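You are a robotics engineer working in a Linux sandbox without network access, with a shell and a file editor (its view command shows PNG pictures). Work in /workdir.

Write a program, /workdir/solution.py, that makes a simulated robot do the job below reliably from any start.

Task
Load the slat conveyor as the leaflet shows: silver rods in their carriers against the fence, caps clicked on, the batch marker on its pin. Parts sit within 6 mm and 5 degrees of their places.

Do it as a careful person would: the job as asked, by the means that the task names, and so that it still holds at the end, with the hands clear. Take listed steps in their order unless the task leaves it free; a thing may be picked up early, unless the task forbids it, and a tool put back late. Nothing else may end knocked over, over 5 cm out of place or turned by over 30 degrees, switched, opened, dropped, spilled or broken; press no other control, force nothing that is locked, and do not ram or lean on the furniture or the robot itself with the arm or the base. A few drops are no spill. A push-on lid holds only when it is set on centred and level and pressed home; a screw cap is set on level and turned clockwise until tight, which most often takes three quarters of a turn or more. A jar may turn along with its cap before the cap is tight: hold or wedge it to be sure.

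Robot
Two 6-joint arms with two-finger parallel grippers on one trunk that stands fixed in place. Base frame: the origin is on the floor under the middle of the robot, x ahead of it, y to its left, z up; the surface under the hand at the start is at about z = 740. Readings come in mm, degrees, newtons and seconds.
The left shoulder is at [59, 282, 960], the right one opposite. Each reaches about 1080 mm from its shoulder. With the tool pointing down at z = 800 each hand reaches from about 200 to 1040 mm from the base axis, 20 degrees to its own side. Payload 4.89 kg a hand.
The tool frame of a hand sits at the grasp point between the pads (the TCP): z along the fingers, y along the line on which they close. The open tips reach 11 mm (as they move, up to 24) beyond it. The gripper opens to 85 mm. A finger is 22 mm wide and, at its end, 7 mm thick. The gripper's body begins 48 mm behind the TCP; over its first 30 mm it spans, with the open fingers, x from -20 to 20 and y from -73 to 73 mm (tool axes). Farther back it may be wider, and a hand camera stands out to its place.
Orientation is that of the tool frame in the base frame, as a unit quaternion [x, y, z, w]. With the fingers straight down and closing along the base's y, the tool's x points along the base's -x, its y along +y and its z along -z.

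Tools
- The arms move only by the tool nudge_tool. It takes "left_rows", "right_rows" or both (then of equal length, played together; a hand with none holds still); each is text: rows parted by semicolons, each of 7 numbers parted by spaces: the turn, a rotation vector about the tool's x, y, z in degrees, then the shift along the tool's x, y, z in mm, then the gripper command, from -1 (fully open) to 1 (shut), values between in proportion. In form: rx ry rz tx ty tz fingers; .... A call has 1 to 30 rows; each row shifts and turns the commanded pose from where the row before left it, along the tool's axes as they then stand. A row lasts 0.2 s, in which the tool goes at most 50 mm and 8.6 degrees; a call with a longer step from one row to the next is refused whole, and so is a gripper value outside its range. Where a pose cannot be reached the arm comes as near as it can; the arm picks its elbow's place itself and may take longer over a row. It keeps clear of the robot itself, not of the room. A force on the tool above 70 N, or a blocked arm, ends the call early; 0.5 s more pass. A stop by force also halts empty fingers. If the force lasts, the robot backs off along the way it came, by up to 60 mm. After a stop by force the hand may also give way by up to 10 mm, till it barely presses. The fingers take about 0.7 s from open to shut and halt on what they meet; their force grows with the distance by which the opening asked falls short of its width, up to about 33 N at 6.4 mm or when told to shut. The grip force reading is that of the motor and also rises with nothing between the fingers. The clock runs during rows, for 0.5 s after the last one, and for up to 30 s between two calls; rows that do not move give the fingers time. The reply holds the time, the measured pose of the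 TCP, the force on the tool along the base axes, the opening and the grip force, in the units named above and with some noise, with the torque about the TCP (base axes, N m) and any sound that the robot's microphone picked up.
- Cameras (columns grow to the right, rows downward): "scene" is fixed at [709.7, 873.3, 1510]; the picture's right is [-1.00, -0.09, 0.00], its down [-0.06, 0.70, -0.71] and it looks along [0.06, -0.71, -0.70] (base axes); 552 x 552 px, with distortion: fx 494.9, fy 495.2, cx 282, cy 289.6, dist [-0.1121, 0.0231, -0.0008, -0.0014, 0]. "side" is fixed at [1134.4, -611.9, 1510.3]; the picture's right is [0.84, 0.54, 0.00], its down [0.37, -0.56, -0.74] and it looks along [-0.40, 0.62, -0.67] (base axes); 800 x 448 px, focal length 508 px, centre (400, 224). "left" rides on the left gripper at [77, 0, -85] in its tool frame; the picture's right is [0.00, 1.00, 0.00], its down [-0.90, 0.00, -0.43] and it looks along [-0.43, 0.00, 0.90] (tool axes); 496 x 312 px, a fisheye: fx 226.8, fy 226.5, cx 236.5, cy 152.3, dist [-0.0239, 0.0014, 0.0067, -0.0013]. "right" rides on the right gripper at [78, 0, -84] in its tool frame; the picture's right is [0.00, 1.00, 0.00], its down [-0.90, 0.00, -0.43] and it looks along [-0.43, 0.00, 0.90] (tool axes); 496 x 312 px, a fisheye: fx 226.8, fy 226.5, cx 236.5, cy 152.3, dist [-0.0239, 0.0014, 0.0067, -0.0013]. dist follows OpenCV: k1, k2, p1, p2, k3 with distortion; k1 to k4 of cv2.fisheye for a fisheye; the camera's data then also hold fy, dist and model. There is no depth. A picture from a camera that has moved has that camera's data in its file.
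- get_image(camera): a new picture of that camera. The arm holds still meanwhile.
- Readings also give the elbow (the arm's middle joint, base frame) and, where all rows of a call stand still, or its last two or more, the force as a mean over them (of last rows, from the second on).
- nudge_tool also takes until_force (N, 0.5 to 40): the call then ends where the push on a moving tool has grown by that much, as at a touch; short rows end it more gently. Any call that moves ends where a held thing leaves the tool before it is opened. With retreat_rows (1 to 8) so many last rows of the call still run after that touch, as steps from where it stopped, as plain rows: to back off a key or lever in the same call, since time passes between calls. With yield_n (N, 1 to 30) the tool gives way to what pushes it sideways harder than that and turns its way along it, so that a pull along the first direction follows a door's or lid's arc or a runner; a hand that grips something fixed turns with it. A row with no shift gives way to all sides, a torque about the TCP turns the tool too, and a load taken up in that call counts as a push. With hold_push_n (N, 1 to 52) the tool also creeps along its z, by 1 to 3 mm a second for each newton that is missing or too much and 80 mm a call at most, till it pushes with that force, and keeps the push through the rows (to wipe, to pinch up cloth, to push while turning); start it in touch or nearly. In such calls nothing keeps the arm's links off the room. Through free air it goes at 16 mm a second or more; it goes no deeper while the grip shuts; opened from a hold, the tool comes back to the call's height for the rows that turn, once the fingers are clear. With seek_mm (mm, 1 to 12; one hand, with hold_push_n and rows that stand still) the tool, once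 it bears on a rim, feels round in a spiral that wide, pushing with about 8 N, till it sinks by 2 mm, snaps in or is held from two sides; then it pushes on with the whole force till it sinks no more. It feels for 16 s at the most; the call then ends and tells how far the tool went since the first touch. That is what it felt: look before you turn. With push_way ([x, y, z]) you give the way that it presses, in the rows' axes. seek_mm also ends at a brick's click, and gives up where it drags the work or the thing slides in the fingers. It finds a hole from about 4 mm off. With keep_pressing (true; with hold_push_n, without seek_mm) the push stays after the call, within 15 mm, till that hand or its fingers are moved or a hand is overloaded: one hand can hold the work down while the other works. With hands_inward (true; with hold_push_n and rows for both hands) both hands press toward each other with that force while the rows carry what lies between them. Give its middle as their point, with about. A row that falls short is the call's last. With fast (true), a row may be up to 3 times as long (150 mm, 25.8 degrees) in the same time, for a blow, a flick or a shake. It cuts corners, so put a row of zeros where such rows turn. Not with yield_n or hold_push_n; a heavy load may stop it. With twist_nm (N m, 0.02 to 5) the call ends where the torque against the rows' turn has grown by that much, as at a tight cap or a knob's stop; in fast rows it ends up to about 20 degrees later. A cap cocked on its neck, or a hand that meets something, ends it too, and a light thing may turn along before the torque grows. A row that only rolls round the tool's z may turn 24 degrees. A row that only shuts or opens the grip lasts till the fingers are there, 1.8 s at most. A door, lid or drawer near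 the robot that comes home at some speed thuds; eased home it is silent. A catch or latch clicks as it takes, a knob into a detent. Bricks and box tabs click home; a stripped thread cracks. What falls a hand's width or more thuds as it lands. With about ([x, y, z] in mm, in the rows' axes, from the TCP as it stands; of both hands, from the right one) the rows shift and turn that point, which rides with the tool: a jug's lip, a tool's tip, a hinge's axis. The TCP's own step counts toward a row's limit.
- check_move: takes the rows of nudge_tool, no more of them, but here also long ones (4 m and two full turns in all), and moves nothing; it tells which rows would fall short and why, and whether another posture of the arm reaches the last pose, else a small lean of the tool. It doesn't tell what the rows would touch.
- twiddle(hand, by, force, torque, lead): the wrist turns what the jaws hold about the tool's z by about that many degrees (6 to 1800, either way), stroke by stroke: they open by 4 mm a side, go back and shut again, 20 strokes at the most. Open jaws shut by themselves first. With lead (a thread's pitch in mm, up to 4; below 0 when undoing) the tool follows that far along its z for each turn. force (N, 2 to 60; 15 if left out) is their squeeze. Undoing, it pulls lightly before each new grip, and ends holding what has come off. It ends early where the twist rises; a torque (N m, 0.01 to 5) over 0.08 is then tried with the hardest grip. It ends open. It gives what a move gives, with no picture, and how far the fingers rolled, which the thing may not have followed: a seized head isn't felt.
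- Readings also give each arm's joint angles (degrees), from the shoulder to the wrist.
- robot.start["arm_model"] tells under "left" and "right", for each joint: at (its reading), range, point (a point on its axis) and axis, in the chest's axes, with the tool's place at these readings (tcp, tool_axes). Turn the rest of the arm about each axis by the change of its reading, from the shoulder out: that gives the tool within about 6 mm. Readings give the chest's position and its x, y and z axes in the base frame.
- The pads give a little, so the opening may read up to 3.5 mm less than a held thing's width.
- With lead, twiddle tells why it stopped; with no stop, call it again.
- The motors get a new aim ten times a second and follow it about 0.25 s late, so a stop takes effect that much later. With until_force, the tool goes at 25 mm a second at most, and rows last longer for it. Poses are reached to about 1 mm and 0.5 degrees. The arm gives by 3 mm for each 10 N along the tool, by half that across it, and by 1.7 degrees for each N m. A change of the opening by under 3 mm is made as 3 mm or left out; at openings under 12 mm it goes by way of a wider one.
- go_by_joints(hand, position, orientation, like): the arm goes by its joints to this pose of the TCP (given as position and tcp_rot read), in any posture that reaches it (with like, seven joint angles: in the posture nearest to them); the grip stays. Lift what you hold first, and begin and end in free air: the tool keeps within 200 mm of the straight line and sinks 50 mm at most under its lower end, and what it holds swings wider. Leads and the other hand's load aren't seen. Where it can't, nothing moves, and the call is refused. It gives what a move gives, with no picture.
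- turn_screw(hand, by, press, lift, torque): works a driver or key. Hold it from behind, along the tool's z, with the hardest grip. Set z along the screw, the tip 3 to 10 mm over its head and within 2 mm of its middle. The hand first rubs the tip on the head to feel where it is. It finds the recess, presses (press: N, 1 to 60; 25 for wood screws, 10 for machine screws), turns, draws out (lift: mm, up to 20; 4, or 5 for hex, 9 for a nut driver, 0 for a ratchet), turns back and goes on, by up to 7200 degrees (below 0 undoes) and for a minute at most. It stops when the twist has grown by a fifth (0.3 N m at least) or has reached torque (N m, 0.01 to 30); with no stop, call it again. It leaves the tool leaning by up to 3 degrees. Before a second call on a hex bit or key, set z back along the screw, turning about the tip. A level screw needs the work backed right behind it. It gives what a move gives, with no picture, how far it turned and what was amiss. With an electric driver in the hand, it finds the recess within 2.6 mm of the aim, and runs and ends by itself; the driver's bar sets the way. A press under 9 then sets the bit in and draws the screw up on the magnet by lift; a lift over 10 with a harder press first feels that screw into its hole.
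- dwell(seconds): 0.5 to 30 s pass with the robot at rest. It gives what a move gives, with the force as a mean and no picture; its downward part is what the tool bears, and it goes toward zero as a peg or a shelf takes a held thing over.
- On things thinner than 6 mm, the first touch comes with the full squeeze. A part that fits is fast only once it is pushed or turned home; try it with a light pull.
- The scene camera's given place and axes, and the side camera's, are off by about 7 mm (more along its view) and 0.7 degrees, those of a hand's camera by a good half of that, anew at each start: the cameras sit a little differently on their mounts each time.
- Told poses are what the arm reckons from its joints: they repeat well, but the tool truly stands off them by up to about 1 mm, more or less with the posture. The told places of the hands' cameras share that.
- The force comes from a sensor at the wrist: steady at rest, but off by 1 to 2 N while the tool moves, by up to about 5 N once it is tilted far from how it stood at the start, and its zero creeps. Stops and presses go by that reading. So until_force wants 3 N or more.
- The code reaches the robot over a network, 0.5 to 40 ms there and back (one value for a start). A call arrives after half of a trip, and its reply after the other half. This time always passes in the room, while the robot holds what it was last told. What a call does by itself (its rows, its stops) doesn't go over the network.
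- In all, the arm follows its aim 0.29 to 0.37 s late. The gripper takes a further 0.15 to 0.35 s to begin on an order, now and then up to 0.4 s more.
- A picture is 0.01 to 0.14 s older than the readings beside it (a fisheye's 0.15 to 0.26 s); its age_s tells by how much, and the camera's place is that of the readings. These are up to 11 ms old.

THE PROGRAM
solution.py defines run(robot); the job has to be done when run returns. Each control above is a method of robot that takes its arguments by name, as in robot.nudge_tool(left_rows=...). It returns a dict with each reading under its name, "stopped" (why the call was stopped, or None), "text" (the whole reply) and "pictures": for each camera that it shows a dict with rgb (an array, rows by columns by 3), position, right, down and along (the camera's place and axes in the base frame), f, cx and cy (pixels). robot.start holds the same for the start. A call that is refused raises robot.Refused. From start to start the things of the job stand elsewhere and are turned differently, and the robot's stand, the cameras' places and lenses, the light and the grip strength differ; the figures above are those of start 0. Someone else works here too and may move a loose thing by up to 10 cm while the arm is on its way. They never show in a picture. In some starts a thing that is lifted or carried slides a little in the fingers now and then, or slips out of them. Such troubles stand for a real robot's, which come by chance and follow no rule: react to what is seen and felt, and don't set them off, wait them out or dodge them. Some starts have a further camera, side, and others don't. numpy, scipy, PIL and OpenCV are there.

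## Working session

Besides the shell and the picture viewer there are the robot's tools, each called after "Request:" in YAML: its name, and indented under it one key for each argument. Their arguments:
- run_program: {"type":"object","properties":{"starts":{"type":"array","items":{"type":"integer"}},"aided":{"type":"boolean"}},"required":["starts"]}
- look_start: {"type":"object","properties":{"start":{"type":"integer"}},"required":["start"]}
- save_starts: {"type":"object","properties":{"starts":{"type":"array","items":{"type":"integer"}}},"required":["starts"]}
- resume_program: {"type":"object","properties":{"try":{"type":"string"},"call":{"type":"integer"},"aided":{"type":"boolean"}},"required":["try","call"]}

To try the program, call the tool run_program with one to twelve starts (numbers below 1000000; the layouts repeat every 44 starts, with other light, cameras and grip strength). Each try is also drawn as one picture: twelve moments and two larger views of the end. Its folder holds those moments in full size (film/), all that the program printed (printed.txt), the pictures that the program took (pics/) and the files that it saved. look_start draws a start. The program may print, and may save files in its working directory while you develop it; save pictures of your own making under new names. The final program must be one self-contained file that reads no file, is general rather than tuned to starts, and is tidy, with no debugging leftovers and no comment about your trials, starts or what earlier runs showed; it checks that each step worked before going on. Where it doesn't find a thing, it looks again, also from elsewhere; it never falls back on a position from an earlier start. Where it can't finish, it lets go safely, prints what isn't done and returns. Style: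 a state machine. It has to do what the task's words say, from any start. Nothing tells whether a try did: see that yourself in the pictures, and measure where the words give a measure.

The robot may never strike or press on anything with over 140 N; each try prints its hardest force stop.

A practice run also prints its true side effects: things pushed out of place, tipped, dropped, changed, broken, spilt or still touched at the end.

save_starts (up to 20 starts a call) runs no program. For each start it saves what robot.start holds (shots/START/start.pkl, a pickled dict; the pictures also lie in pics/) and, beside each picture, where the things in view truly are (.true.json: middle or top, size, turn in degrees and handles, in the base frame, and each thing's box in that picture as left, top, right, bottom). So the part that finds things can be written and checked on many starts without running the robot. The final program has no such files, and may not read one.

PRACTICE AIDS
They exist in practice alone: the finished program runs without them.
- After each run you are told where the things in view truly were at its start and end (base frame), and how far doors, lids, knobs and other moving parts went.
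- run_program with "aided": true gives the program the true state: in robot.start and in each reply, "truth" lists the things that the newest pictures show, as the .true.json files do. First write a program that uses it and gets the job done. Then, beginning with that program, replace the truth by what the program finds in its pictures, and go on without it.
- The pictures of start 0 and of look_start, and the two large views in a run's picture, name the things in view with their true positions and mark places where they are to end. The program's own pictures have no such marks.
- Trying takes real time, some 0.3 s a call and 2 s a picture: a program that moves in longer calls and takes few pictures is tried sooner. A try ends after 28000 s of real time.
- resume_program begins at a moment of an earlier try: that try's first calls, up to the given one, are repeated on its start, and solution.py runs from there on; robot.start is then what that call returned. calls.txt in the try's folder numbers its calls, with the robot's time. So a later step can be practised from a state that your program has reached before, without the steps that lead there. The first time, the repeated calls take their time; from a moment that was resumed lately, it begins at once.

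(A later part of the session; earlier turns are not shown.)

```bash
cd /workdir/w; cat src/s7*.py | tail -n +420; cat dev_log.py
```

```text
        """Lets go, backs off and checks that the part has stayed in its place."""
        arm, drop = self.arm, self.drop
        self.check_grip()
        arm.grip(2 * self.held.radius + RELEASE_PLAY)
        part, self.held = replace(drop.goal, evidence=self.held.evidence), None
        if drop.final:
            self.filled[self.home] = part
        else:
            self.loose.append(part)
        self.expect(arm.shift(drop.lead_out, 15.0, rest=2))
        if drop.final:
            arm.grip(FULL_OPENING)
            if part.kind == "rod":
                self.go_to_view(np.array([-70.0, part.centre[1], 205.0, 0.0, -8.0]))
            self.note_home(self.home, fit_home(self.home, [self.look(arm)], self.world.without(part), part))
            if self.home not in self.filled:
                raise Trouble(f"the {part.name} is not seen in its place")
        return State.CHOOSE

    def push_home(self):
        """Pushes a rod that is short of the fence, or a cap that has not clicked, with the finger tips."""
        home, part, pitch = self.home, self.filled[self.home], 60.0
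        self.tries[home] += 1
        self.fresh = False
        self.use(self.arms[int(self.frame.to_base(home.centre, np.eye(3))[0][1] < 0)])
        opening = 2 * home.radius - 14.0
        self.arm.grip(opening)
        edge = tool_axes([0, 0, 0, 0, pitch]) @ (-11.0, 0.0, finger_tip(opening))
        pose = np.r_[home.centre - home.half * X - edge, 0.0, pitch]
        start = shifted(pose, -X * (max(shortfall(part, home), 0.0) + 22))
        self.travel(self.arm, start)
        self.arm.trim(start)
        self.arm.sounds.clear()
        force = 36.0 if home.kind == "cap" else 6.0
        short = self.feel(shifted(pose, X * (force / 2.5 + 4)), force, 2.0)[0] - 4 - force / 2.5
        short -= self.arm.force[0] / 3
        DEV('pushed', home.name, short, self.arm.force, self.arm.sounds)  #DEV
        self.expect(self.arm.move(shifted(pose, -X * 35), 15.0))
        if short > 4.0 and not self.arm.sounds:
            raise Trouble(f"the {home.name} does not go home")
        self.filled[home] = home
        self.clicked.add(home)
        return State.CHOOSE

    def draw_out(self):
        """Nips a part that lies too close to other things to be taken, and draws it to a free place."""
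        drag, arm = self.drag, self.drag.arm
        DEV('drag', arm.name, drag.opening, drag.hover, drag.pose, drag.way[-1])  #DEV
        self.tries[self.home] += 1
        self.fresh = False
        self.use(arm)
        arm.grip(drag.opening)
        self.travel(arm, drag.hover)
        arm.trim(drag.hover, 0.7)
        self.feel(drag.pose, 7.0, 5.0)
        if arm.grip(0.0) < 10.0:
            raise Trouble(f"the fingers missed the {self.home.name}")
        self.expect(arm.follow(drag.way))
        arm.grip(drag.opening)
        self.expect(arm.shift(60 * Z, 15.0))
        return State.SURVEY

    def recover(self):
        """Frees the hand. What it still holds is tried again, and after that set down to be taken anew."""
        arm = self.arm
        if arm is None:
            return State.LOCATE
        arm.grip(arm.opening)
        if self.held and not self.gripping:
            self.held = None
        if not self.held and arm.opening < FULL_OPENING:
            arm.grip(min(FULL_OPENING, max(arm.width + 10.0, arm.opening)))
        if self.world.clearance(arm.pose, self.skin(arm)) < 20.0 or arm.pose[2] < 90.0:
            self.expect(arm.shift(way_out(arm, self.skin(arm), self.world), 10.0))
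        if not self.held:
            return State.SURVEY
        self.retries += 1
        if self.retries > 2 or drop_cost(arm, self.held, self.drop, self.world) == np.inf:
            self.drop = self.rest_for_held() or self.drop
        return State.CARRY

    def rest_for_held(self):
        """A place on the table at which the held part can be let go, or None."""
        for place in resting_places(self.held, self.arm.pose[:3], self.world):
            cost, drop = best_drop(self.arm, self.held, place, False, self.world)
            if cost < np.inf:
                return drop
        return None

    def finish(self):
        """Lets go of anything held, clears the hands away and reports what is not done."""
        for step in (self.let_go, *(functools.partial(self.park, arm) for arm in self.arms)):
            try:
                step()
            except Trouble as trouble:
                print(f"finish: {trouble}")
        for home in self.homes:
            if home not in self.filled or self.needs_push(home):
                print(f"Not done: the {home.name} {PIN[1] - home.centre[1]:.0f} mm along from the pin is not home.")
        return State.DONE

    def let_go(self):
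        """Lowers a held part until it rests on something, over a free place if there is one, and opens."""
        if self.held:
            drop = self.rest_for_held()
            way = drop and route(self.arm, shifted(drop.pose(self.held), 45 * Z), self.skin(self.arm), self.world)
            if way is not None:
                self.arm.follow(way)
            self.arm.shift(-Z * self.arm.pose[2], 5.0, until_force=4.0)
            self.arm.grip(2 * self.held.radius + RELEASE_PLAY)
            self.held = None
            self.arm.shift(80 * Z)


def run(robot):
    Job(robot).run()


# ================= development wrapper (not part of the final file)
import pickle as _pickle, time as _time, traceback as _tb
np.set_printoptions(precision=1, suppress=True, linewidth=250)
_L = _JOB = _STATE = None
INJECT, INJECT_MOST = dict(cap=0.0, rod=0.0, marker=0.0), 4
_print = print


def _fmt(x):
    if isinstance(x, Part): return '%s@%s^%s' % (x.name, x.centre, np.round(x.axis, 2).tolist())
    if isinstance(x, Fit): return 'fit(%s q%.2f n%d)' % (_fmt(x.part), x.quality, x.count)
    if isinstance(x, Drop): return 'drop(%s y%.0f %s)' % (_fmt(x.goal), x.yaw, x.final)
    if isinstance(x, float): return '%.2f' % x
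    if isinstance(x, list): return '[' + ', '.join(map(_fmt, x)) + ']'
    return str(x)


def _plain(x):
    if isinstance(x, Part): return ('part', x.kind, x.size, x.centre.copy(), x.axis.copy(), x.evidence)
    if isinstance(x, Fit): return ('fit', _plain(x.part), x.quality, x.count)
    if isinstance(x, Drop): return ('drop', _plain(x.goal), x.yaw, x.final)
    if isinstance(x, list): return [_plain(v) for v in x]
    return x


def DEV(name, *a):
    global _STATE
    if name == 'state': _STATE = a[0]
    if _L:
        _L._t.write('%d t%.0f %s %s\n' % (_L.n, _L.t, name, ' '.join(map(_fmt, a)))); _L._t.flush()
        _pickle.dump(('note', name, [_plain(v) for v in a]), _L._f)


def print(*a):
    DEV('PRINT', *a); _print('[%d]' % (_L.n if _L else 0), *[str(v)[:150] for v in a])


class _Logged:
    def __init__(s, robot):
        s._r = robot; s.start = robot.start; s.Refused = robot.Refused
        s._f = open('log.pkl', 'wb'); s._t = open('dev.txt', 'w'); s.n = 0; s.t = 0; s.drops = 0
        s.rng = np.random.default_rng(int(robot.start["pictures"].get("left", {"rgb": np.zeros(1)})["rgb"].sum()))
        _pickle.dump(('start', {}, dict(robot.start)), s._f)

    def __getattr__(s, name):
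        def call(**kw):
            key = next((k for k in kw if k.endswith('_rows')), None)
            held = _JOB and _JOB.held
            if key and held and _STATE in ('GRASP', 'CARRY') and s.drops < INJECT_MOST and kw[key].count(';') > 6 and s.rng.random() < INJECT[held.kind]:
                rows = [r.split() for r in kw[key].split(';')]; k = s.rng.integers(3, len(rows) - 2); s.drops += 1
                rows = rows[:k + 4]
                for r in rows[k:]: r[6] = '%.3f' % (1 - 2 * (2 * held.radius + 8) / 85)
                DEV('INJECT', held.name, k)
                plain(**{key: '; '.join(map(' '.join, rows))})
                r = dict(plain(**{key: '0 0 0 0 0 0 1'})); r['stopped'] = 'injected drop'
                return r
            return plain(**kw)

        def plain(**kw):
            r = getattr(s._r, name)(**kw); s.n += 1; s.t = r.get('time', s.t)
            _pickle.dump((name, kw, dict(r)), s._f); s._f.flush()
            if r.get('stopped') and 'as much as was asked' not in r['stopped']: DEV('STOP', r['stopped'])
            if r.get('heard'): DEV('heard', r['heard'])
            return r
        return call


def run(robot):
    global _L, _JOB
    _L = _Logged(robot)
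    if robot.start['time'] > 5:
        _L.start = dict(robot.start, pictures=robot.get_image(camera='scene')['pictures'])
    job = _JOB = Job(_L)
    if robot.start['time'] > 5:
        job.tries = dict.fromkeys(job.homes, 1); job.clicked = set(job.homes[8:]); job.troubles = 1
    try:
        job.run()
    except Exception:
        DEV('CRASH', _tb.format_exc()); _print(_tb.format_exc()[-700:])
    DEV('end', [a.mount for a in job.arms], job.frame.place)
    _L._f.flush()
```

```bash
cd /workdir/w; cat src/s3*.py src/s6*.py
```

```text
# ---------------------------------------------------------------- solids

@dataclass(eq=False)
class Part:
    """A rod, a cap or the marker. Its axis points the way it is pushed home, as far as the evidence goes."""
    kind: str
    size: int
    centre: np.ndarray
    axis: np.ndarray
    evidence: float = 0.0

    @property
    def name(self):
        return {"rod": f"{self.size} mm rod", "cap": f"{CAP_COLOURS.get(self.size)} cap", "marker": "marker"}[self.kind]

    @property
    def colour(self):
        return {"rod": "silver", "cap": CAP_COLOURS.get(self.size), "marker": "green"}[self.kind]

    @property
    def radius(self):
        return self.size / 2 + (self.kind == "cap")

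    @property
    def half(self):
        return {"rod": ROD_LENGTH, "cap": CAP_LENGTH, "marker": MARKER_LENGTH}[self.kind] / 2

    @property
    def profile(self):
        """The outline as (station along the axis, radius), from the back to the front."""
        h, r = self.half, self.radius
        middle = {"rod": [(-h, r - NECK_STEP), (NECK_LENGTH - h, r - NECK_STEP), (NECK_LENGTH - h, r)],
                  "cap": [(-h, r)], "marker": [(-h, 6.0), (22.0 - h, r)]}[self.kind]
        return np.array([(-h, 0.0), *middle, (h, r), (h, 0.0)])

    @property
    def upright(self):
        return abs(self.axis[2]) > 0.9

    @property
    def drop(self):
        """How far the lowest point lies under the centre."""
        return self.half * abs(self.axis[2]) + self.radius * np.linalg.norm(self.axis[:2])

    def like(self, other):
        return (self.kind, self.size) == (other.kind, other.size)

    def radial(self, angles):
        first = unit(np.cross(self.axis, X if self.upright else Z))
        return np.cos(angles)[..., None] * first + np.sin(angles)[..., None] * np.cross(self.axis, first)

    def skin(self):
        """Points spread over the surface."""
        stations = np.linspace(-self.half, self.half, int(self.half / 5) + 2)
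        ring = self.radius * self.radial(np.arange(10) * np.pi / 5)
        return (self.centre + stations[:, None, None] * self.axis + ring).reshape(-1, 3)

    def distance(self, points):
        offset = points - self.centre
        along = offset @ self.axis
        aside = np.sqrt(np.maximum((offset ** 2).sum(-1) - along ** 2, 0.0))
        return extrusion(aside - self.radius, np.abs(along) - self.half)

    def carried(self, position, axes):
        """The part, given in a tool's axes, as it stands when the tool stands so."""
        return replace(self, centre=position + axes @ self.centre, axis=axes @ self.axis)

    def relative(self, position, axes):
        return replace(self, centre=(self.centre - position) @ axes, axis=self.axis @ axes)


def homes():
    """Where every part belongs."""
    rods = [Part("rod", size, np.array([FENCE[0, 0] - ROD_LENGTH / 2, y, NOTCH_BOTTOM + size / 2]), X)
            for size, y in zip(SLOT_SIZES, SLOT_Y)]
    caps = [Part("cap", rod.size, rod.centre - X * (rod.half + CAP_LENGTH / 2 - CAP_ENGAGED), X) for rod in rods]
    return rods + [Part("marker", MARKER_SIZE, PIN + Z * MARKER_LENGTH / 2, -Z)] + caps


def extrusion(*gaps):
    """Signed distance to the common part of slabs or sections that cross at right angles."""
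    return np.sqrt(sum(np.maximum(gap, 0.0) ** 2 for gap in gaps)) + np.minimum(np.maximum.reduce(gaps), 0.0)


def block(points, low, high):
    return extrusion(*(np.maximum(low[i] - points[..., i], points[..., i] - high[i]) for i in range(3)))


def crosses(start, ends):
    """Whether segments meet a convex solid, given how far their start and ends lie outside each of its faces."""
    share = start / np.where(start == ends, 1e-9, start - ends)
    enter, leave = np.where(start > ends, share, 0.0).max(-1), np.where(start <= ends, share, 1.0).min(-1)
    return (enter <= leave) & (np.minimum(start, ends) <= 0).all(-1)


def over_conveyor(eye, points):
    """Whether the lines of sight to the points pass through the conveyor's bounding box."""
    low, high = np.array([-70.0, -272.0, -5.0]), np.array([66.0, 272.0, 125.0])
    return crosses(*(np.concatenate([low - spot, spot - high], -1) for spot in (eye, points)))


BELT, CHASSIS, CARRIER, WHEEL, RAIL, OTHER, NOTHING = range(7)


def conveyor_distances(points):
    """Signed distances to the belt, chassis, carriers, wheels, fence and the small fittings."""
    x, y, z = np.moveaxis(points, -1, 0)
    past_wheel = np.abs(y) - WHEEL_Y
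    belt = extrusion(np.abs(x) - 51.0, np.hypot(np.maximum(past_wheel, 0.0), z - WHEEL_Z) - (BELT_TOP - WHEEL_Z))
    chassis = block(points, (-60.0, -WHEEL_Y + 20, 12.0), (60.0, WHEEL_Y - 20, 66.0))
    slot = np.clip(np.rint((SLOT_Y[0] - y) / (2 * SLAT_PITCH)), 0, len(SLOT_Y) - 1).astype(int)
    aside, notch = y - SLOT_Y[slot], np.array(SLOT_SIZES)[slot] / 2 + 1.0
    plates = np.minimum(*(np.maximum(low - x, x - high) for low, high in CARRIER_PLATES))
    above = z - NOTCH_BOTTOM - notch
    section = np.maximum(extrusion(np.abs(aside) - CARRIER_HALF_WIDTH, np.maximum(above - 4.0, 70.0 - z)),
                         notch - np.hypot(aside, np.minimum(above, 0.0)))
    round_wheel = np.hypot(past_wheel, z - WHEEL_Z)
    wheels = extrusion(np.maximum(WHEEL_FACES[0] - np.abs(x), np.abs(x) - WHEEL_FACES[1]), round_wheel - WHEEL_RADIUS)
    fittings = np.minimum.reduce([
        extrusion(np.abs(x) - 69.0, round_wheel - 7.0),
        extrusion(np.abs(x) - 83.0, np.abs(np.abs(y) - 165.0) - 15.0, z - 7.0),
        extrusion(np.hypot(x - PIN[0], y - PIN[1]) - 5.0, np.abs(z - BELT_TOP) - PIN_LENGTH),
        block(points, (62.0, -272.0, 0.0), (118.0, -118.0, 75.0))])
    return np.stack([belt, chassis, extrusion(plates, section), wheels, block(points, *FENCE), fittings])


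def material_seen(eye, targets, parts):
    """What the lines of sight through the targets meet first, and how far before the target."""
    ray = unit(targets - eye)
    span = np.linalg.norm(targets - eye, axis=1)
    depth = np.maximum(span - 220.0, 0.0)
    material = np.full(len(targets), NOTHING)
    going = np.arange(len(targets))
    for _ in range(70):
        points = eye + depth[going, None] * ray[going]
        gaps = conveyor_distances(points)
        gaps[OTHER] = np.minimum.reduce([gaps[OTHER]] + [part.distance(points) for part in parts])
        gap = gaps.min(0)
        material[going[gap < 0.15]] = gaps.argmin(0)[gap < 0.15]
        depth[going] += np.maximum(gap, 0.5) * (gap >= 0.15)
        going = going[(gap >= 0.15) & (depth[going] < span[going] + 90.0)]
    return material, span - depth


def hand_blocks(opening):
    """The hand as boxes (low, high) in the tool's axes, the fingers first."""
    w, tip = opening / 2, finger_tip(opening)
    finger = [((-11, w, tip - 37.5), (11, w + 7.5, tip)),
              ((-11, w + 2, tip - 40), (11, w + 13, tip - 15)),
              ((-14, w + 2, tip - 58), (14, w + 26, tip - 38)),
              ((-19, 0.6 * w, -55), (19, w + 32, tip - 50)),
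              ((-20, 20, -85), (20, max(66, w + 31), -55))]
    mirrored = [((low[0], -high[1], low[2]), (high[0], -low[1], high[2])) for low, high in finger]
    body = [((-22, -42, -85), (22, 42, -48)), ((-38, -38, -200), (38, 38, -85)), ((-54, -14, -122), (-30, 14, -82)),
            ((38, -14, -125), (66, 14, -100)), ((60, -22, -117), (98, 22, -80))]
    return np.array(finger + mirrored + body, float)


def finger_tip(opening):
    """How far the finger tips reach beyond the TCP."""
    return 57.15 * np.cos(np.arcsin(opening / 114.3 - 0.1)) - 32.4


@functools.lru_cache
def hand_skin(opening):
    """Points spread over the hand, closest together at the finger tips."""
    points = []
    for low, high in hand_blocks(opening):
        step = 7.5 if high[2] > -10 else 16.0
        cloud = grid(*(np.linspace(a, b, int(np.ceil((b - a) / step)) + 1) for a, b in zip(low, high)))
        points.append(cloud[((cloud == low) | (cloud == high)).any(1)])
    return np.vstack(points)


@dataclass
class World:
    """Everything that the hand must keep clear of. The leaflet is the middle of its foot and its heading."""
    leaflet: np.ndarray
    parts: list = field(default_factory=list)

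    def without(self, part):
        return World(self.leaflet, [other for other in self.parts if other is not part])

    def plus(self, *parts):
        return World(self.leaflet, [*self.parts, *parts])

    def leaflet_gaps(self, points):
        """How far points lie before the leaflet's face, above it and to either side of it."""
        offset, lean = points - np.r_[self.leaflet[:2], 0.0], np.radians(LEAFLET_LEAN)
        across = offset @ level(self.leaflet[2] + 90)
        return np.array([offset @ (Z * np.sin(lean) - level(self.leaflet[2]) * np.cos(lean)),
                         points[..., 2] - LEAFLET_LENGTH * np.cos(lean),
                         across - LEAFLET_WIDTH / 2, -across - LEAFLET_WIDTH / 2])

    def behind_leaflet(self, eye, points):
        return crosses(self.leaflet_gaps(eye) - 25.0, self.leaflet_gaps(points).T - 25.0)

    def distance(self, points):
        """Distance to the nearest thing other than the table; the leaflet counts with a margin."""
        low, high = points.min(0) - 130.0, points.max(0) + 130.0
        near = [part for part in self.parts if (part.centre > low).all() and (part.centre < high).all()]
        return np.minimum.reduce([extrusion(*self.leaflet_gaps(points)) - 20.0, *conveyor_distances(points),
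                                  *(part.distance(points) for part in near)])

    def clearance(self, poses, skin):
        """The least gap between the scene and a skin that rides with the tool through the poses."""
        poses = np.atleast_2d(poses)
        points = (poses[:, None, :3] + skin @ np.swapaxes(tool_axes(poses), 1, 2)).reshape(-1, 3)
        if points[:, 2].min() < 1.0:
            return points[:, 2].min() - 1.0
        points = points[(points[:, 2] < 200.0) | (points[:, 0] > 100.0)]
        return min(60.0, self.distance(points).min()) if len(points) else 60.0


# ---------------------------------------------------------------- planning

# Choices for a grasp, the best first: where along the axis, how much wider than the part, at which pitch.
STATIONS = {"rod": (22.0, 32.0, -40.0, -55.0), "cap": (0.0,), "marker": (0.0,)}
PLAYS = (24.0, 16.0, 11.0, 7.0)
PITCHES = {"rod": (15.0, 0.0, 28.0, -15.0), "cap": (-22.0, -32.0, -44.0, 40.0, 25.0, 0.0, -54.0),
           "marker": (20.0, 0.0, 35.0, -20.0, -44.0, 44.0)}
NIP_PITCHES = (0.0, 20.0, 44.0, -44.0, -54.0)
TIP_DEPTH = {"rod": 5.0, "cap": 5.0, "marker": 13.0}
SLIDES = (0 * X, 15 * Y, -15 * Y, -25 * X, 30 * Y, -30 * Y, -50 * X, -80 * X)
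FENCE_GAP, RELEASE_PLAY = 9.0, 12.0


@dataclass
class Grasp:
    """A way to take a part: the part in the tool's axes, the tool's yaw, the way back and a slide before it."""
    arm: Arm
    part: Part
    held: Part
    yaw: float
    opening: float
    away: np.ndarray
    slide: np.ndarray = None

    @property
    def pose(self):
        return holding_pose(self.held, self.part, self.yaw)

    @property
    def hover(self):
        return shifted(self.pose, self.away)

    @property
    def view(self):
        """A pose near the hover from which all of the part is in the picture."""
        back = np.clip(2.2 * self.pose[4] + 20, 0, 70) if self.part.kind == "rod" else 0.0
        pose = shifted(self.hover, -back * level(self.yaw))
        return pose if self.arm.reaches(pose) else self.hover


@dataclass
class Drop:
    """A place for a held part, the tool's yaw there, and whether it is the part's home."""
    goal: Part
    yaw: float
    final: bool

    @property
    def lead_in(self):
        """Shifts from the last pose: where the way in begins, and where it bends."""
        if self.final and self.goal.kind == "rod":
            return np.array([Z * 55 - X * FENCE_GAP, -X * FENCE_GAP])
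        if self.final and self.goal.kind == "cap":
            return np.array([-X * 34, 0 * X])
        return np.array([Z * 45, 0 * Z])

    @property
    def lead_out(self):
        return -X * 45 if self.final and self.goal.kind == "cap" else Z * 75

    def pose(self, held):
        return holding_pose(held, self.goal, self.yaw)


@dataclass
class Drag:
    """A way to draw a part out: the opening, the poses before and at the part, and those on the way with it."""
    arm: Arm
    opening: float
    hover: np.ndarray
    pose: np.ndarray
    way: np.ndarray


def holding_pose(held, goal, yaw):
    """The tool pose that puts a held part at the goal."""
    rise = np.arctan2(goal.axis[2], goal.axis @ level(yaw)) + np.arctan2(held.axis[0], held.axis[2])
    pose = np.r_[goal.centre, yaw, wrap(np.degrees(rise) + 90.0)]
    return shifted(pose, -tool_axes(pose) @ held.centre)


def yaws_for(part):
    if part.upright and part.axis[:2] @ part.axis[:2] < 0.01:
        return np.arange(-210.0, 211.0, 30.0)
    return np.array([yaw for yaw in heading(part.axis) + np.arange(-360.0, 361.0, 180.0) if abs(yaw) < 225])


def pose_cost(arm, poses):
    """How awkward the poses are for the arm; infinite if it cannot take them."""
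    spare, roll, housings = arm.reach.solve(arm.frame, poses)
    across = -arm.side * arm.frame.to_base(poses[:, :3], np.eye(3))[0][:, 1]
    if spare.min() < 10 or roll.min() < 4 or housings[..., 2].min() < 75 or across.max() > 270:
        return np.inf
    return max(0.0, 35 - spare.min()) / 15 + max(0.0, across.max() + 30) / 150


def gap_cost(gap):
    return np.inf if gap < 1.5 else max(0.0, 7.0 - gap) ** 2 / 8


def drop_cost(arm, held, drop, world):
    """The cost of putting a held part down and letting go of it."""
    pose = drop.pose(held)
    if not -50 < pose[4] < 72:
        return np.inf
    poses = np.array([shifted(pose, shift) for shift in (*drop.lead_in, *np.outer((0, 0.3, 1), drop.lead_out))])
    cost = pose_cost(arm, poses) + abs(drop.yaw) / 150
    if cost < np.inf:
        cost += gap_cost(world.clearance(poses, hand_skin(2 * held.radius + RELEASE_PLAY))) / 2
    return cost


def best_drop(arm, held, goal, final, world):
    drops = [Drop(goal, yaw, final) for yaw in yaws_for(goal) if not goal.upright or abs(yaw) <= 90]
    costs = [drop_cost(arm, held, drop, world) for drop in drops]
    return min(costs), drops[int(np.argmin(costs))]


def holds(part):
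    """Ways to hold a part, as (cost, the part in the tool's axes, yaw)."""
    floor = part.centre[2] - part.drop if part.centre[2] < BELT_TOP + 13 else 0.0
    for (i, station), (j, pitch), yaw in itertools.product(enumerate(STATIONS[part.kind]),
                                                           enumerate(PITCHES[part.kind]), yaws_for(part)):
        axes, spot = tool_axes([0, 0, 0, yaw, pitch]), part.centre + station * part.axis
        room = (spot[2] - floor - 2.3 - 11.0 * abs(axes[2, 0])) / -axes[2, 2]
        position = spot + axes[:, 2] * (min(TIP_DEPTH[part.kind], room) - finger_tip(2 * part.radius))
        yield 0.7 * i + 0.5 * j + abs(yaw) / 150, part.relative(position, axes), yaw


def best_slide(grasp, world):
    """The cost of the best level slide that frees a part from under other things, and that slide."""
    skin, best = np.vstack([hand_skin(2 * grasp.part.radius), grasp.held.skin()]), (np.inf, None)
    for slide in SLIDES:
        cost = np.linalg.norm(slide) / 25
        if cost < best[0]:
            poses = np.array([shifted(grasp.pose, 4 * Z + slide + share * grasp.away) for share in (0, 0.2, 0.4, 0.7, 1)])
            cost += pose_cost(grasp.arm, poses) + gap_cost(world.without(grasp.part).clearance(poses, skin) + 2.5)
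            best = min(best, (cost, slide), key=lambda pair: pair[0])
    return best


def best_approach(arm, part, held, yaw, world):
    """The cost of the best opening and direction for a hold, and that grasp."""
    pose, best = holding_pose(held, part, yaw), (np.inf, None)
    for extra, away in ((0.0, 85 * Z), (0.3, -85 * tool_axes(pose)[:, 2])):
        poses = np.array([shifted(pose, share * away) for share in (0.0, 0.2, 0.45, 1.0)])
        extra += pose_cost(arm, poses)
        for k, play in enumerate(PLAYS):
            if extra + 0.4 * k < best[0]:
                opening = 2 * part.radius + play
                cost = extra + 0.4 * k + gap_cost(world.clearance(poses, hand_skin(opening)))
                best = min(best, (cost, Grasp(arm, part, held, yaw, opening, away)), key=lambda pair: pair[0])
    if best[0] == np.inf:
        return np.inf, None
    cost, best[1].slide = best_slide(best[1], world)
    return best[0] + cost, best[1]


def best_transfer(arms, parts, goal, final, world):
    """The best way to take one of the parts to the goal: (cost, grasp, drop). Parts go in turn from the pin's end."""
    first = max(part.centre[1] for part in parts)
    options = [(cost + (first - part.centre[1]) / 200, arm, part, held, yaw)
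               for part in parts for cost, held, yaw in holds(part) for arm in arms]
    best, drops = (np.inf, None, None), {}
    for cost, arm, part, held, yaw in sorted(options, key=lambda option: option[0]):
        if cost + pose_cost(arm, holding_pose(held, part, yaw)[None]) < best[0]:
            key = (arm.name, id(part), *np.rint(np.r_[held.centre, 50 * held.axis]))
            if key not in drops:
                drops[key] = best_drop(arm, held, goal, final, world.without(part))
            cost += drops[key][0]
            if cost < best[0]:
                approach_cost, grasp = best_approach(arm, part, held, yaw, world)
                best = min(best, (cost + approach_cost, grasp, drops[key][1]), key=lambda transfer: transfer[0])
    return best


def free_places(part, near, world):
    """A few free places on the table for a part in its present attitude, as (cost, part)."""
    spots = grid(np.arange(-265, -30, 25), np.arange(-525, 526, 25), [part.drop])
    spots = spots[(spots[:, 0] - abs(part.axis[0]) * part.half > -280) & ((spots[:, 0] < -170) | (abs(spots[:, 1]) > 290))]
    cores = (spots[:, None] + np.linspace(-1, 1, 9)[:, None] * part.half * part.axis).reshape(-1, 3)
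    gaps = world.plus(*homes()).distance(cores).reshape(len(spots), -1).min(1) - part.radius
    costs, places = np.linalg.norm(spots - near, axis=1) / 100 + np.maximum(50 - gaps, 0) / 8, []
    costs += np.maximum(-215 - spots[:, 0], 0) / 25 * abs(part.axis[1]) + np.maximum(abs(spots[:, 1]) - 450, 0) / 100
    for at in np.argsort(costs):
        if gaps[at] > 22 and len(places) < 6 and all(np.linalg.norm(spots[at] - p.centre) > 45 for _, p in places):
            places.append((costs[at], replace(part, centre=spots[at])))
    return places


def resting_places(part, near, world):
    """Free places on the table for a part, in each attitude that may help, the nearest first."""
    axes = [level(angle) for angle in (0, 60, -60, 180, 90, -90)]
    axes = axes if part.kind == "rod" else [-Z, *axes[:4], Z]
    places = [(cost + rank, place) for rank, axis in enumerate(axes)
              for cost, place in free_places(replace(part, axis=axis), near, world)]
    return [place for _, place in sorted(places, key=lambda pair: pair[0])]


def best_detour(arms, parts, home, world, later):
    """A transfer to a resting place from which the part can be taken home, even once the later things are there."""
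    fallback = (np.inf, None, None)
    for part in parts:
        others = world.without(part)
        for place in resting_places(part, part.centre, others):
            onward = best_transfer(arms, [place], home, True, others.plus(place, *later))[0] < 9
            if onward or (fallback[1] is None and not place.upright and part.axis[2] > 0.9):
                transfer = best_transfer(arms, [part], place, False, world)
                if onward and transfer[1]:
                    return transfer
                fallback = transfer if transfer[1] else fallback
    return fallback


def nips(part):
    """Poses in which the fingers stand to either side of a part, however it lies, as (cost, pose, its width)."""
    shares = (0.0,) if part.kind == "cap" else (0.0, -0.7, 0.7)
    for (j, pitch), yaw, share, depth in itertools.product(enumerate(NIP_PITCHES), np.arange(-210.0, 211.0, 15.0),
                                                           shares, (5.0, 0.0)):
        axes = tool_axes([0, 0, 0, yaw, pitch])
        skew = np.arcsin(min(1.0, abs(part.axis @ axes[:, 1])))
        width = 2 * (part.radius * np.cos(skew) + (part.half if part.kind == "cap" else 14.0) * np.sin(skew))
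        if part.kind == "cap" or skew < 0.5:
            tip = part.centre + share * part.half * part.axis + depth * axes[:, 2]
            tip[2] = max(tip[2], 2.8 + 11.0 * abs(axes[2, 0]) + 7.0 * (depth == 0))
            pose = np.r_[tip - finger_tip(width) * axes[:, 2], yaw, pitch]
            yield 0.5 * j + abs(yaw) / 150 + abs(share) + 2 * np.sin(2 * skew) - depth / 3, pose, width


def best_drag(arms, part, home, world):
    """The best way to draw a part that cannot be taken where it is to a free place, or None."""
    others, best = world.without(part), (np.inf, None)
    places = [place for _, place in free_places(part, part.centre, others)]
    places.sort(key=lambda place: min(best_transfer(arms, [place], home, True, others.plus(place))[0], 20.0))
    slides = [(place.centre - part.centre) * (1, 1, 0) for place in places]
    for (cost, pose, width), arm, play in itertools.product(sorted(nips(part), key=lambda nip: nip[0]), arms, (16, 8)):
        for away in (70 * Z, -70 * tool_axes(pose)[:, 2], -70 * X + 8 * Z):
            poses = np.array([shifted(pose, share * away) for share in (0.0, 0.2, 0.45, 1.0)])
            total = cost + 8 / play + pose_cost(arm, poses)
            if total < best[0]:
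                total += gap_cost(world.clearance(poses, hand_skin(round(width + play))))
            for slide in slides:
                if total < best[0]:
                    way = np.vstack([between(pose, shifted(pose, 0.1 * away), 15.0),
                                     between(shifted(pose, 0.1 * away), shifted(pose, slide), 15.0)])
                    if pose_cost(arm, way) < np.inf and others.clearance(way, hand_skin(round(width))) > 1.0:
                        best = (total, Drag(arm, width + play, poses[-1], pose, way))
    return best[1]


def way_out(arm, skin, world):
    """The straight shift that takes the hand out of a tight place with the most room."""
    back = -tool_axes(arm.pose)[:, 2]
    ways = [way * length for way in unit([Z, back, -X, Z - X]) for length in (90.0, 50.0)]
    ways = [way for way in ways if arm.reaches(shifted(arm.pose, way))] or [20.0 * Z]
    return max(ways, key=lambda way: sum(min(world.clearance(shifted(arm.pose, length * unit(way)), skin), 15.0)
                                         for length in (4, 10, 20, 35, np.linalg.norm(way))))


def route(arm, target, skin, world):
    """The lowest way to the target that the arm can take clear of everything, or None."""
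    ends = np.array([arm.pose, target])
    needed = min(20.0, max(world.clearance(ends[:1], skin), 0.0), world.clearance(ends[1:], skin)) - 1.0
    for height, pull in sorted(itertools.product((0, 130, 165, 200, 240, 290), (0, 50, 110, 180)), key=sum):
        middle = np.array([ends[0], ends.mean(0), ends[1]]) - np.outer([0.5, 1.0, 0.5], [pull, 0, 0, 0, 0])
        middle[:, 2] = np.maximum(middle[:, 2], height)
        corners = np.vstack([ends[:1], middle, ends[1:]])
        legs = [(a, b) for a, b in zip(corners, corners[1:]) if np.abs(a - b).max() > 1e-6] or [ends]
        poses = np.vstack([between(a, b, 30.0) for a, b in legs])
        spare, roll, housings = arm.reach.solve(arm.frame, poses)
        if spare.min() > 6 and roll.min() > 2 and housings[..., 2].min() > 70:
            if world.distance(housings.reshape(-1, 3)).min() > 65 and world.clearance(poses, skin) >= needed:
                return poses
    return None
```

```bash
cd /workdir/w; cat src/s5*.py
```

```text
# ---------------------------------------------------------------- seeing the parts

def silveriness(camera):
    """About 100 on bare metal and 0 on the table, which is greener than the rods and never as bright."""
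    rgb = camera.rgb.astype(np.float32) + 4.0
    tint, light = np.log((0.7 * rgb[..., 0] + 0.3 * rgb[..., 2]) / rgb[..., 1]), np.log(rgb.mean(2))
    pixels = grid(np.arange(2, rgb.shape[1], 4), np.arange(2, rgb.shape[0], 4))
    spots = camera.on_level(pixels, 0.0)
    table = (sample(camera.usable, pixels) > 0.99) & ~over_conveyor(camera.position, spots) & (spots[:, 0] < 120)
    table &= ((spots[:, :2] > TABLE_AREA[0] + 30) & (spots[:, :2] < TABLE_AREA[1] - 30)).all(1)
    if table.sum() < 200:
        return np.zeros_like(tint)
    pixels = pixels[table]
    tints, lights = sample(tint, pixels), sample(light, pixels)
    u, v = ((pixel_grid(camera) - camera.centre) / camera.focal).transpose(2, 0, 1)
    terms = np.stack([1 + 0 * u, u, v, u * u + v * v], -1).astype(np.float32)
    basis, plain = sample(terms, pixels), np.abs(tints - np.percentile(tints, 35)) < 0.04
    for _ in range(3):
        weights = np.linalg.solve(basis[plain].T @ basis[plain] + np.diag([1e-3, 5, 5, 5]), basis[plain].T @ tints[plain])
        plain = np.abs(tints - basis @ weights) < 0.025
    glare = np.clip((light - np.percentile(lights[plain], 90) - 0.05) / 0.2, 0, 1)
    return 100 * np.clip(np.maximum((tint - terms @ weights) / 0.085, glare), -0.4, 1.25).astype(np.float32)


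def likeness(camera, part):
    """The picture as one number a pixel: about 100 on a part like this one, whatever its shading."""
    key = "like " + part.colour
    if key not in camera.channels:
        camera.channels[key] = (silveriness(camera) if part.kind == "rod" else
                                150 * channel(camera, part.colour) / (camera.rgb.max(2).astype(np.float32) + 25.0))
    if part.colour == "yellow" and part.upright:
        burnt_out = np.clip(camera.rgb[..., :2].min(2).astype(np.float32) - 225.0, 0.0, 25.0)
        return np.maximum(camera.channels[key], np.where(burnt_out > 0, 3.0 * burnt_out, -100.0))
    return camera.channels[key]


def outline(part, eye):
    """Points on the part's silhouette, with their tangents and the way into the part."""
    profile = part.profile
    runs = np.diff(profile, axis=0)
    normals = unit(runs[:, ::-1] * (-1, 1))
    offset = eye - part.centre
    along, toward = offset @ part.axis, offset - (offset @ part.axis) * part.axis
    away, toward = np.linalg.norm(toward), unit(toward + 1e-6 * part.radial(np.array(0.0)))
    aside = np.cross(part.axis, toward)
    points, tangents, inward = [], [], []
    for (station, radius), run, normal in zip(profile, runs, normals):
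        cosine = (radius - normal[0] * (along - station) / max(normal[1], 1e-6)) / max(away, 1e-6)
        if run[0] > 0 and abs(cosine) < 1:
            shares = np.linspace(3.0, run[0] - 3.0, int(run[0] / 4) + 1)[:, None] / run[0]
            for side in (-1, 1):
                radial = cosine * toward + side * np.sqrt(1 - cosine ** 2) * aside
                points.append((station + shares * run[0]) * part.axis + (radius + shares * run[1]) * radial)
                tangents.append(0 * shares + unit(run[0] * part.axis + run[1] * radial))
                inward.append(0 * shares - radial)
    angles = np.radians(np.arange(0, 360, 10))[:, None]
    ring = np.cos(angles) * toward + np.sin(angles) * aside
    for (station, radius), first, second in zip(profile[1:-1], normals, normals[1:]):
        if part.kind != "rod" or abs(station) == part.half:
            rim = station * part.axis + radius * ring
            faces = [normal[0] * part.axis + normal[1] * ring for normal in (first, second)]
            edge = np.prod([((offset - rim) * face).sum(1) for face in faces], axis=0) < 0
            points.append(rim[edge])
            tangents.append(np.cross(part.axis, ring[edge]))
            inward.append(-(faces[0] + faces[1])[edge])
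    return part.centre + np.vstack(points), np.vstack(tangents), np.vstack(inward)


def over_table(camera, points, world):
    """Whether the lines of sight through the points go on to the table, missing the leaflet."""
    spots = camera.on_level(camera.project(points), 0.0)
    inside = ((spots[:, :2] > TABLE_AREA[0]) & (spots[:, :2] < TABLE_AREA[1])).all(1)
    return inside & ~world.behind_leaflet(camera.position, spots)


def clear_outline(part, camera, world):
    """The outline without what is hidden, or lies before a thing of much the same look."""
    points, tangents, inward = outline(part, camera.position)
    keep = sample(camera.usable, camera.project(points)) > 0.99
    if part.kind == "rod":
        keep &= over_table(camera, points, world)
    if keep.any():
        near = [other for other in world.parts if np.linalg.norm(other.centre - part.centre) < 260]
        material, early = material_seen(camera.position, (points - 2.5 * unit(inward))[keep], near)
        keep[keep] = (material == NOTHING) | ((early < -1.0) & (part.kind != "rod") & (material != WHEEL)
                                              & ((material != RAIL) | (part.colour != "yellow")))
    return points[keep], tangents[keep], inward[keep]


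def magnification(camera, part):
    return camera.focal[0] / np.linalg.norm(part.centre - camera.position)


@dataclass
class Fit:
    """A part as fitted, with the share of its outline that was found and the number of points on that outline."""
    part: Part
    quality: float = 0.0
    count: int = 0


def fit_part(part, cameras, world, shifts, turns, windows=(6.0, 3.0, 2.0), growth=0.5):
    """Moves a part until its outline matches the pictures. Shifts and turns are its freedoms, by their spreads."""
    shifts, turns = np.reshape(shifts, (-1, 3)), np.reshape(turns, (-1, 3))

    def placed(values):
        rotation = turn(values[len(shifts):-1] @ turns)
        return replace(part, centre=part.centre + values[:len(shifts)] @ shifts, axis=rotation @ part.axis), rotation

    def errors(values):
        moved, rotation = placed(values)
        return np.concatenate([misfit(camera, moved.centre + (local + values[-1] * growth * outward) @ rotation.T,
                                      pixels, normals) for camera, local, outward, pixels, normals in matches])

    values = np.zeros(len(shifts) + len(turns) + 1)
    for window in windows:
        (moved, rotation), matches, count = placed(values), [], 0
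        for camera in cameras:
            points, tangents, inward = clear_outline(moved, camera, world)
            if len(points) >= 8:
                outward = -unit(inward)
                pixels, normals = edge_normals(camera, points + values[-1] * growth * outward, tangents, inward)
                pixels, found = locate_edges(camera, likeness(camera, part), pixels, normals,
                                             max(window * magnification(camera, moved), 1.5), least=7.0)
                matches.append((camera, (points - moved.centre)[found] @ rotation, outward[found] @ rotation,
                                pixels[found], normals[found]))
                count += len(points)
        if sum(len(match[1]) for match in matches) < 8:
            return Fit(part, count=count)
        values = least_squares(lambda v: np.r_[soften(errors(v), max(window / 3, 0.7)), v], values, max_nfev=10).x
    tolerance = np.concatenate([np.full(len(local), max(1.1, 0.9 * magnification(camera, moved)))
                                for camera, local, *_ in matches])
    return Fit(placed(values)[0], (np.abs(errors(values)) < tolerance).sum() / count, count)


def seeing(cameras, part, most=4):
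    """The nearest cameras that have the part, or one of its ends, in view."""
    chosen = {}
    for station in (-70, 0, 70) if part.kind == "rod" else (0,):
        point = part.centre + station * part.axis
        able = [camera for camera in cameras if sample(camera.usable, camera.project(point[None]))[0] > 0.5]
        able.sort(key=lambda camera: np.linalg.norm(camera.position - point))
        chosen.update({id(camera): camera for camera in able[:most]})
    return list(chosen.values())


def fit_resting(part, cameras, world, windows=(6.0, 3.0, 2.0), growth=0.5):
    """Fits a part that lies or stands at a known height."""
    turns = [] if part.upright else [Z * min(20.0, 300.0 / part.half)]
    return fit_part(part, cameras, world, [5.0 * X, 5.0 * Y], turns, windows, growth)


def neck_sign(rod, side, camera, world):
    """Above 0 if the rod's look narrows at this end, below 0 if it stays the same, None if the end is hidden."""
    end, inward = rod.centre + side * rod.half * rod.axis, -side * rod.axis
    aside = unit(np.cross(rod.axis, camera.position - end))
    offsets = np.linspace(-1, 1, 41)[:, None] * (rod.radius + 2.5)
    section = offsets * aside + np.sqrt(np.maximum(rod.radius ** 2 - offsets ** 2, 0)) * np.cross(aside, rod.axis)
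    strips = np.array([end + (depth + np.linspace(0, 7, 6))[:, None, None] * inward + scale * section
                       for depth, scale in ((NECK_LENGTH + 4.5, 1), (6, 1), (6, 1 - NECK_STEP / rod.radius))])
    pixels = camera.project(strips)
    if sample(camera.usable, pixels).min() < 0.99 or \
            material_seen(camera.position, strips[:2, 0, 8::12].reshape(-1, 3), world.parts)[1].max() > 0:
        return None
    signs = []
    for image in (channel(camera, "light"), likeness(camera, rod)):
        shank, *tips = sample(image, pixels).mean(1)
        basis, tips = np.stack([np.ones(len(shank)), shank, np.gradient(shank)], 1), np.transpose(tips)
        same, slim = ((tips - basis @ np.linalg.lstsq(basis, tips, rcond=None)[0]) ** 2).mean(0) + 10.0
        signs.append(np.log(same / slim))
    return np.mean(signs)


def mouth_sign(cap, side, camera, world):
    """Above 0 if this end of the cap is flat, below 0 if it has a bright rim round a dark wall, None if it is hidden."""
    face = cap.centre + side * cap.half * cap.axis
    rings = face + np.linspace(0.6, 0.95, 8)[:, None, None] * cap.radius * cap.radial(np.arange(24) * np.pi / 12)
    pixels = camera.project(rings)
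    if side * unit(camera.position - face) @ cap.axis < 0.4 or sample(camera.usable, pixels).min() < 0.99 or \
            material_seen(camera.position, rings[-1, ::4], world.parts)[1].max() > 0:
        return None
    light = np.log(sample(camera.rgb, pixels).max(-1) + 10.0)
    return np.clip((0.11 - np.median(light[5:].max(0) - light[:4].min(0))) / 0.08, -1.5, 1.0)


def weighed(part, evidence):
    """The part with more evidence for its axis, turned round if the sum is against it."""
    evidence += part.evidence
    return replace(part, axis=part.axis * (1 if evidence >= 0 else -1), evidence=abs(evidence))


def oriented(part, cameras, world):
    """The part with what these pictures tell of its back end: a rod's neck, or a cap's closed face."""
    judge, evidence = {"rod": neck_sign, "cap": mouth_sign}.get(part.kind), 0.0
    for side in (-1, 1) if judge else ():
        signs = [(judge(part, side, camera, world), magnification(camera, part) ** 4) for camera in cameras]
        signs = np.reshape([pair for pair in signs if pair[0] is not None], (-1, 2))
        evidence -= side * signs[:, 0] @ signs[:, 1] / (signs[:, 1].sum() + 0.1)
    return weighed(part, evidence)


def rod_candidates(model, cameras, world, cell=3.0):
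    """Middles and axes of long silver streaks on the table, best first."""
    xs, ys = (np.arange(low, high, cell) for low, high in TABLE_AREA.T)
    spots = grid(xs, ys, [12.0])
    total, weight = np.zeros(len(spots)), np.zeros(len(spots))
    for camera in cameras:
        pixels = camera.project(spots)
        trust = (sample(camera.usable, pixels) > 0.99) & ~over_conveyor(camera.position, spots)
        trust &= ~world.behind_leaflet(camera.position, spots)
        trust = trust * (300.0 / np.linalg.norm(spots - camera.position, axis=1)) ** 4
        total += trust * np.clip(sample(likeness(camera, model), pixels) / 100, 0, 1)
        weight += trust
    silver = np.where(weight > 0.05, total / (weight + 1e-9), 0.4).reshape(len(xs), len(ys)).astype(np.float32)
    offsets = grid(np.arange(-36, 37), np.arange(-36, 37)) * cell
    angles, scores = np.arange(0.0, 180.0, 3.0), []
    for angle in angles:
        along, across = np.abs(offsets @ level(angle)[:2]), np.abs(offsets @ level(angle + 90)[:2])
        core = (along < 88) & (across < 8)
        flanks = (along < 88) & (across > 17) & (across < 26)
        tips = (along > 94) & (along < 105) & (across < 8)
        kernel = (core / core.sum() - 0.8 * flanks / flanks.sum() - 0.2 * tips / tips.sum()).reshape(73, 73)
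        scores.append(cv2.filter2D(silver, -1, kernel.astype(np.float32), borderType=cv2.BORDER_REPLICATE))
    best, way = np.max(scores, 0).ravel(), angles[np.argmax(scores, 0).ravel()]
    found = []
    while best.max() > 0.3 and len(found) < 12:
        at = best.argmax()
        found.append(Part("rod", 25, spots[at], level(way[at])))
        best[found[-1].distance(spots) < 8.0] = 0.0
    return found


def showing(part, cameras, world):
    """How much of the part's own look the pictures have where it should be, from 0 to 1, or None if it is hidden."""
    core, values = part.centre + np.linspace(-0.8, 0.8, 17)[:, None] * part.half * part.axis, []
    for camera in seeing(cameras, part):
        toward = np.cross(np.cross(part.axis, camera.position - part.centre), part.axis)
        points = core + (part.radius - 2.0) * unit(toward)
        pixels, (material, early) = camera.project(points), material_seen(camera.position, points, world.parts)
        clear = (material == NOTHING) & over_table(camera, points, world) if part.kind == "rod" else early < 4.0
        values += list(sample(likeness(camera, part), pixels)[clear & (sample(camera.usable, pixels) > 0.99)] > 40)
    return np.mean(values) if len(values) > 2 else None


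def overlaps(part, others):
    core = part.centre + np.linspace(-0.8, 0.8, 9)[:, None] * part.half * part.axis
    return any(other.distance(core).min() < 0.4 * part.radius for other in others)


def best_apart(fits, models, world):
    """The best fits that overlap nothing, one at most for each of the models."""
    models, parts = list(models), []
    for fit in sorted(fits, key=lambda fit: -fit.quality):
        model = next((model for model in models if model.like(fit.part)), None)
        if model and not overlaps(fit.part, world.parts + parts):
            models.remove(model)
            parts.append(fit.part)
            parts[-1].dbg = (fit.quality, fit.count)  #DEV
    return parts


def find_rods(models, cameras, world):
    """The rods that lie on the table."""
    fits = []
    for rough in rod_candidates(models[0], cameras, world):
        views = seeing(cameras, rough, 3)
        rough = fit_resting(rough, views, world, (8.0, 4.0), growth=4.0).part
        sized = [fit_resting(replace(rough, size=size, centre=np.r_[rough.centre[:2], size / 2]), views, world,
                             (4.0, 3.5), growth=0.05) for size in CAP_COLOURS]
        rod = oriented(max(sized, key=lambda fit: fit.quality).part, views, world)
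        fits.append(fit_resting(rod, views, world, (3.0, 2.0)))
    return best_apart([fit for fit in fits if fit.quality > 0.42 and fit.count > 140], models, world)


def colour_candidates(part, cameras, world):
    """Places at which several pictures agree on a patch of the part's colour."""
    rest = min(part.half, part.radius)
    spots, trust = [], []
    for camera in cameras:
        mask = colour_mask(camera, part.colour) * camera.usable
        _, _, stats, middles = cv2.connectedComponentsWithStats(mask.astype(np.uint8))
        for area, middle in zip(stats[1:, cv2.CC_STAT_AREA], middles[1:]):
            for height in {rest, part.half, BELT_TOP + rest} if area > 25 else ():
                spot = camera.on_level(middle, height)
                full = 4 * part.radius * part.half * (camera.focal[0] / np.linalg.norm(spot - camera.position)) ** 2
                on_table = (spot[:2] > TABLE_AREA[0] - 15).all() and (spot[:2] < TABLE_AREA[1]).all()
                on_belt = abs(spot[0]) < 50 and abs(spot[1]) < WHEEL_Y + 10
                if 0.2 < area / full < 2.6 and on_table and on_belt == (height > BELT_TOP):
                    spots.append(spot)
                    trust.append(np.linalg.norm(spot - camera.position) ** -4.0 * min(area / full, 1.0) ** 2)
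    if not spots:
        return []
    spots, votes = np.array(spots), 0.0
    for camera in cameras:
        pixels, mask = camera.project(spots), (likeness(camera, replace(part, axis=-Z)) > 35).astype(np.float32)
        open_view = (sample(camera.usable, pixels) > 0.99) & (material_seen(camera.position, spots, world.parts)[1] < 5)
        votes = votes + open_view * (2 * sample(cv2.GaussianBlur(mask, (0, 0), 2.0), pixels) - 1)
    found = []
    votes[World(world.leaflet).distance(spots) < -10.0] = 0.0
    votes[conveyor_distances(spots).min(0) < 2.0] = 0.0
    while votes.max() > 0.5:
        near = np.linalg.norm(spots - spots[votes.argmax()], axis=1) < 1.5 * part.radius
        found.append(np.average(spots, 0, near * np.array(trust)))
        votes[near] = 0.0
    return found


def find_coloured(models, cameras, world):
    """The caps of one colour, or the marker, standing or lying."""
    model, fits = models[0], []
    for spot in colour_candidates(model, cameras, world):
        floor = 0.0 if spot[2] < BELT_TOP else BELT_TOP
        standing = replace(model, centre=np.r_[spot[:2], floor + model.half], axis=-Z)
        views = seeing(cameras, standing)
        tries = [fit_resting(standing, views, world)]
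        if tries[0].quality < 0.8:
            tries += [fit_resting(replace(model, centre=np.r_[spot[:2], floor + model.radius], axis=level(angle)),
                                  views, world) for angle in range(0, 180 if model.kind == "cap" else 360, 30)]
        fit = max(tries, key=lambda fit: fit.quality + 0.1 * fit.part.upright)
        fits.append(replace(fit, part=oriented(replace(fit.part, evidence=0.6 * fit.part.upright), views, world)))
    return best_apart([fit for fit in fits if fit.quality > 0.45 and fit.count > 30], models, world)


def find_loose(models, cameras, world):
    """Those of the wanted parts that lie about."""
    found = []
    for colour in dict.fromkeys(model.colour for model in models):
        alike = [model for model in models if model.colour == colour]
        found += (find_rods if colour == "silver" else find_coloured)(alike, cameras, world.plus(*found))
    return found
```

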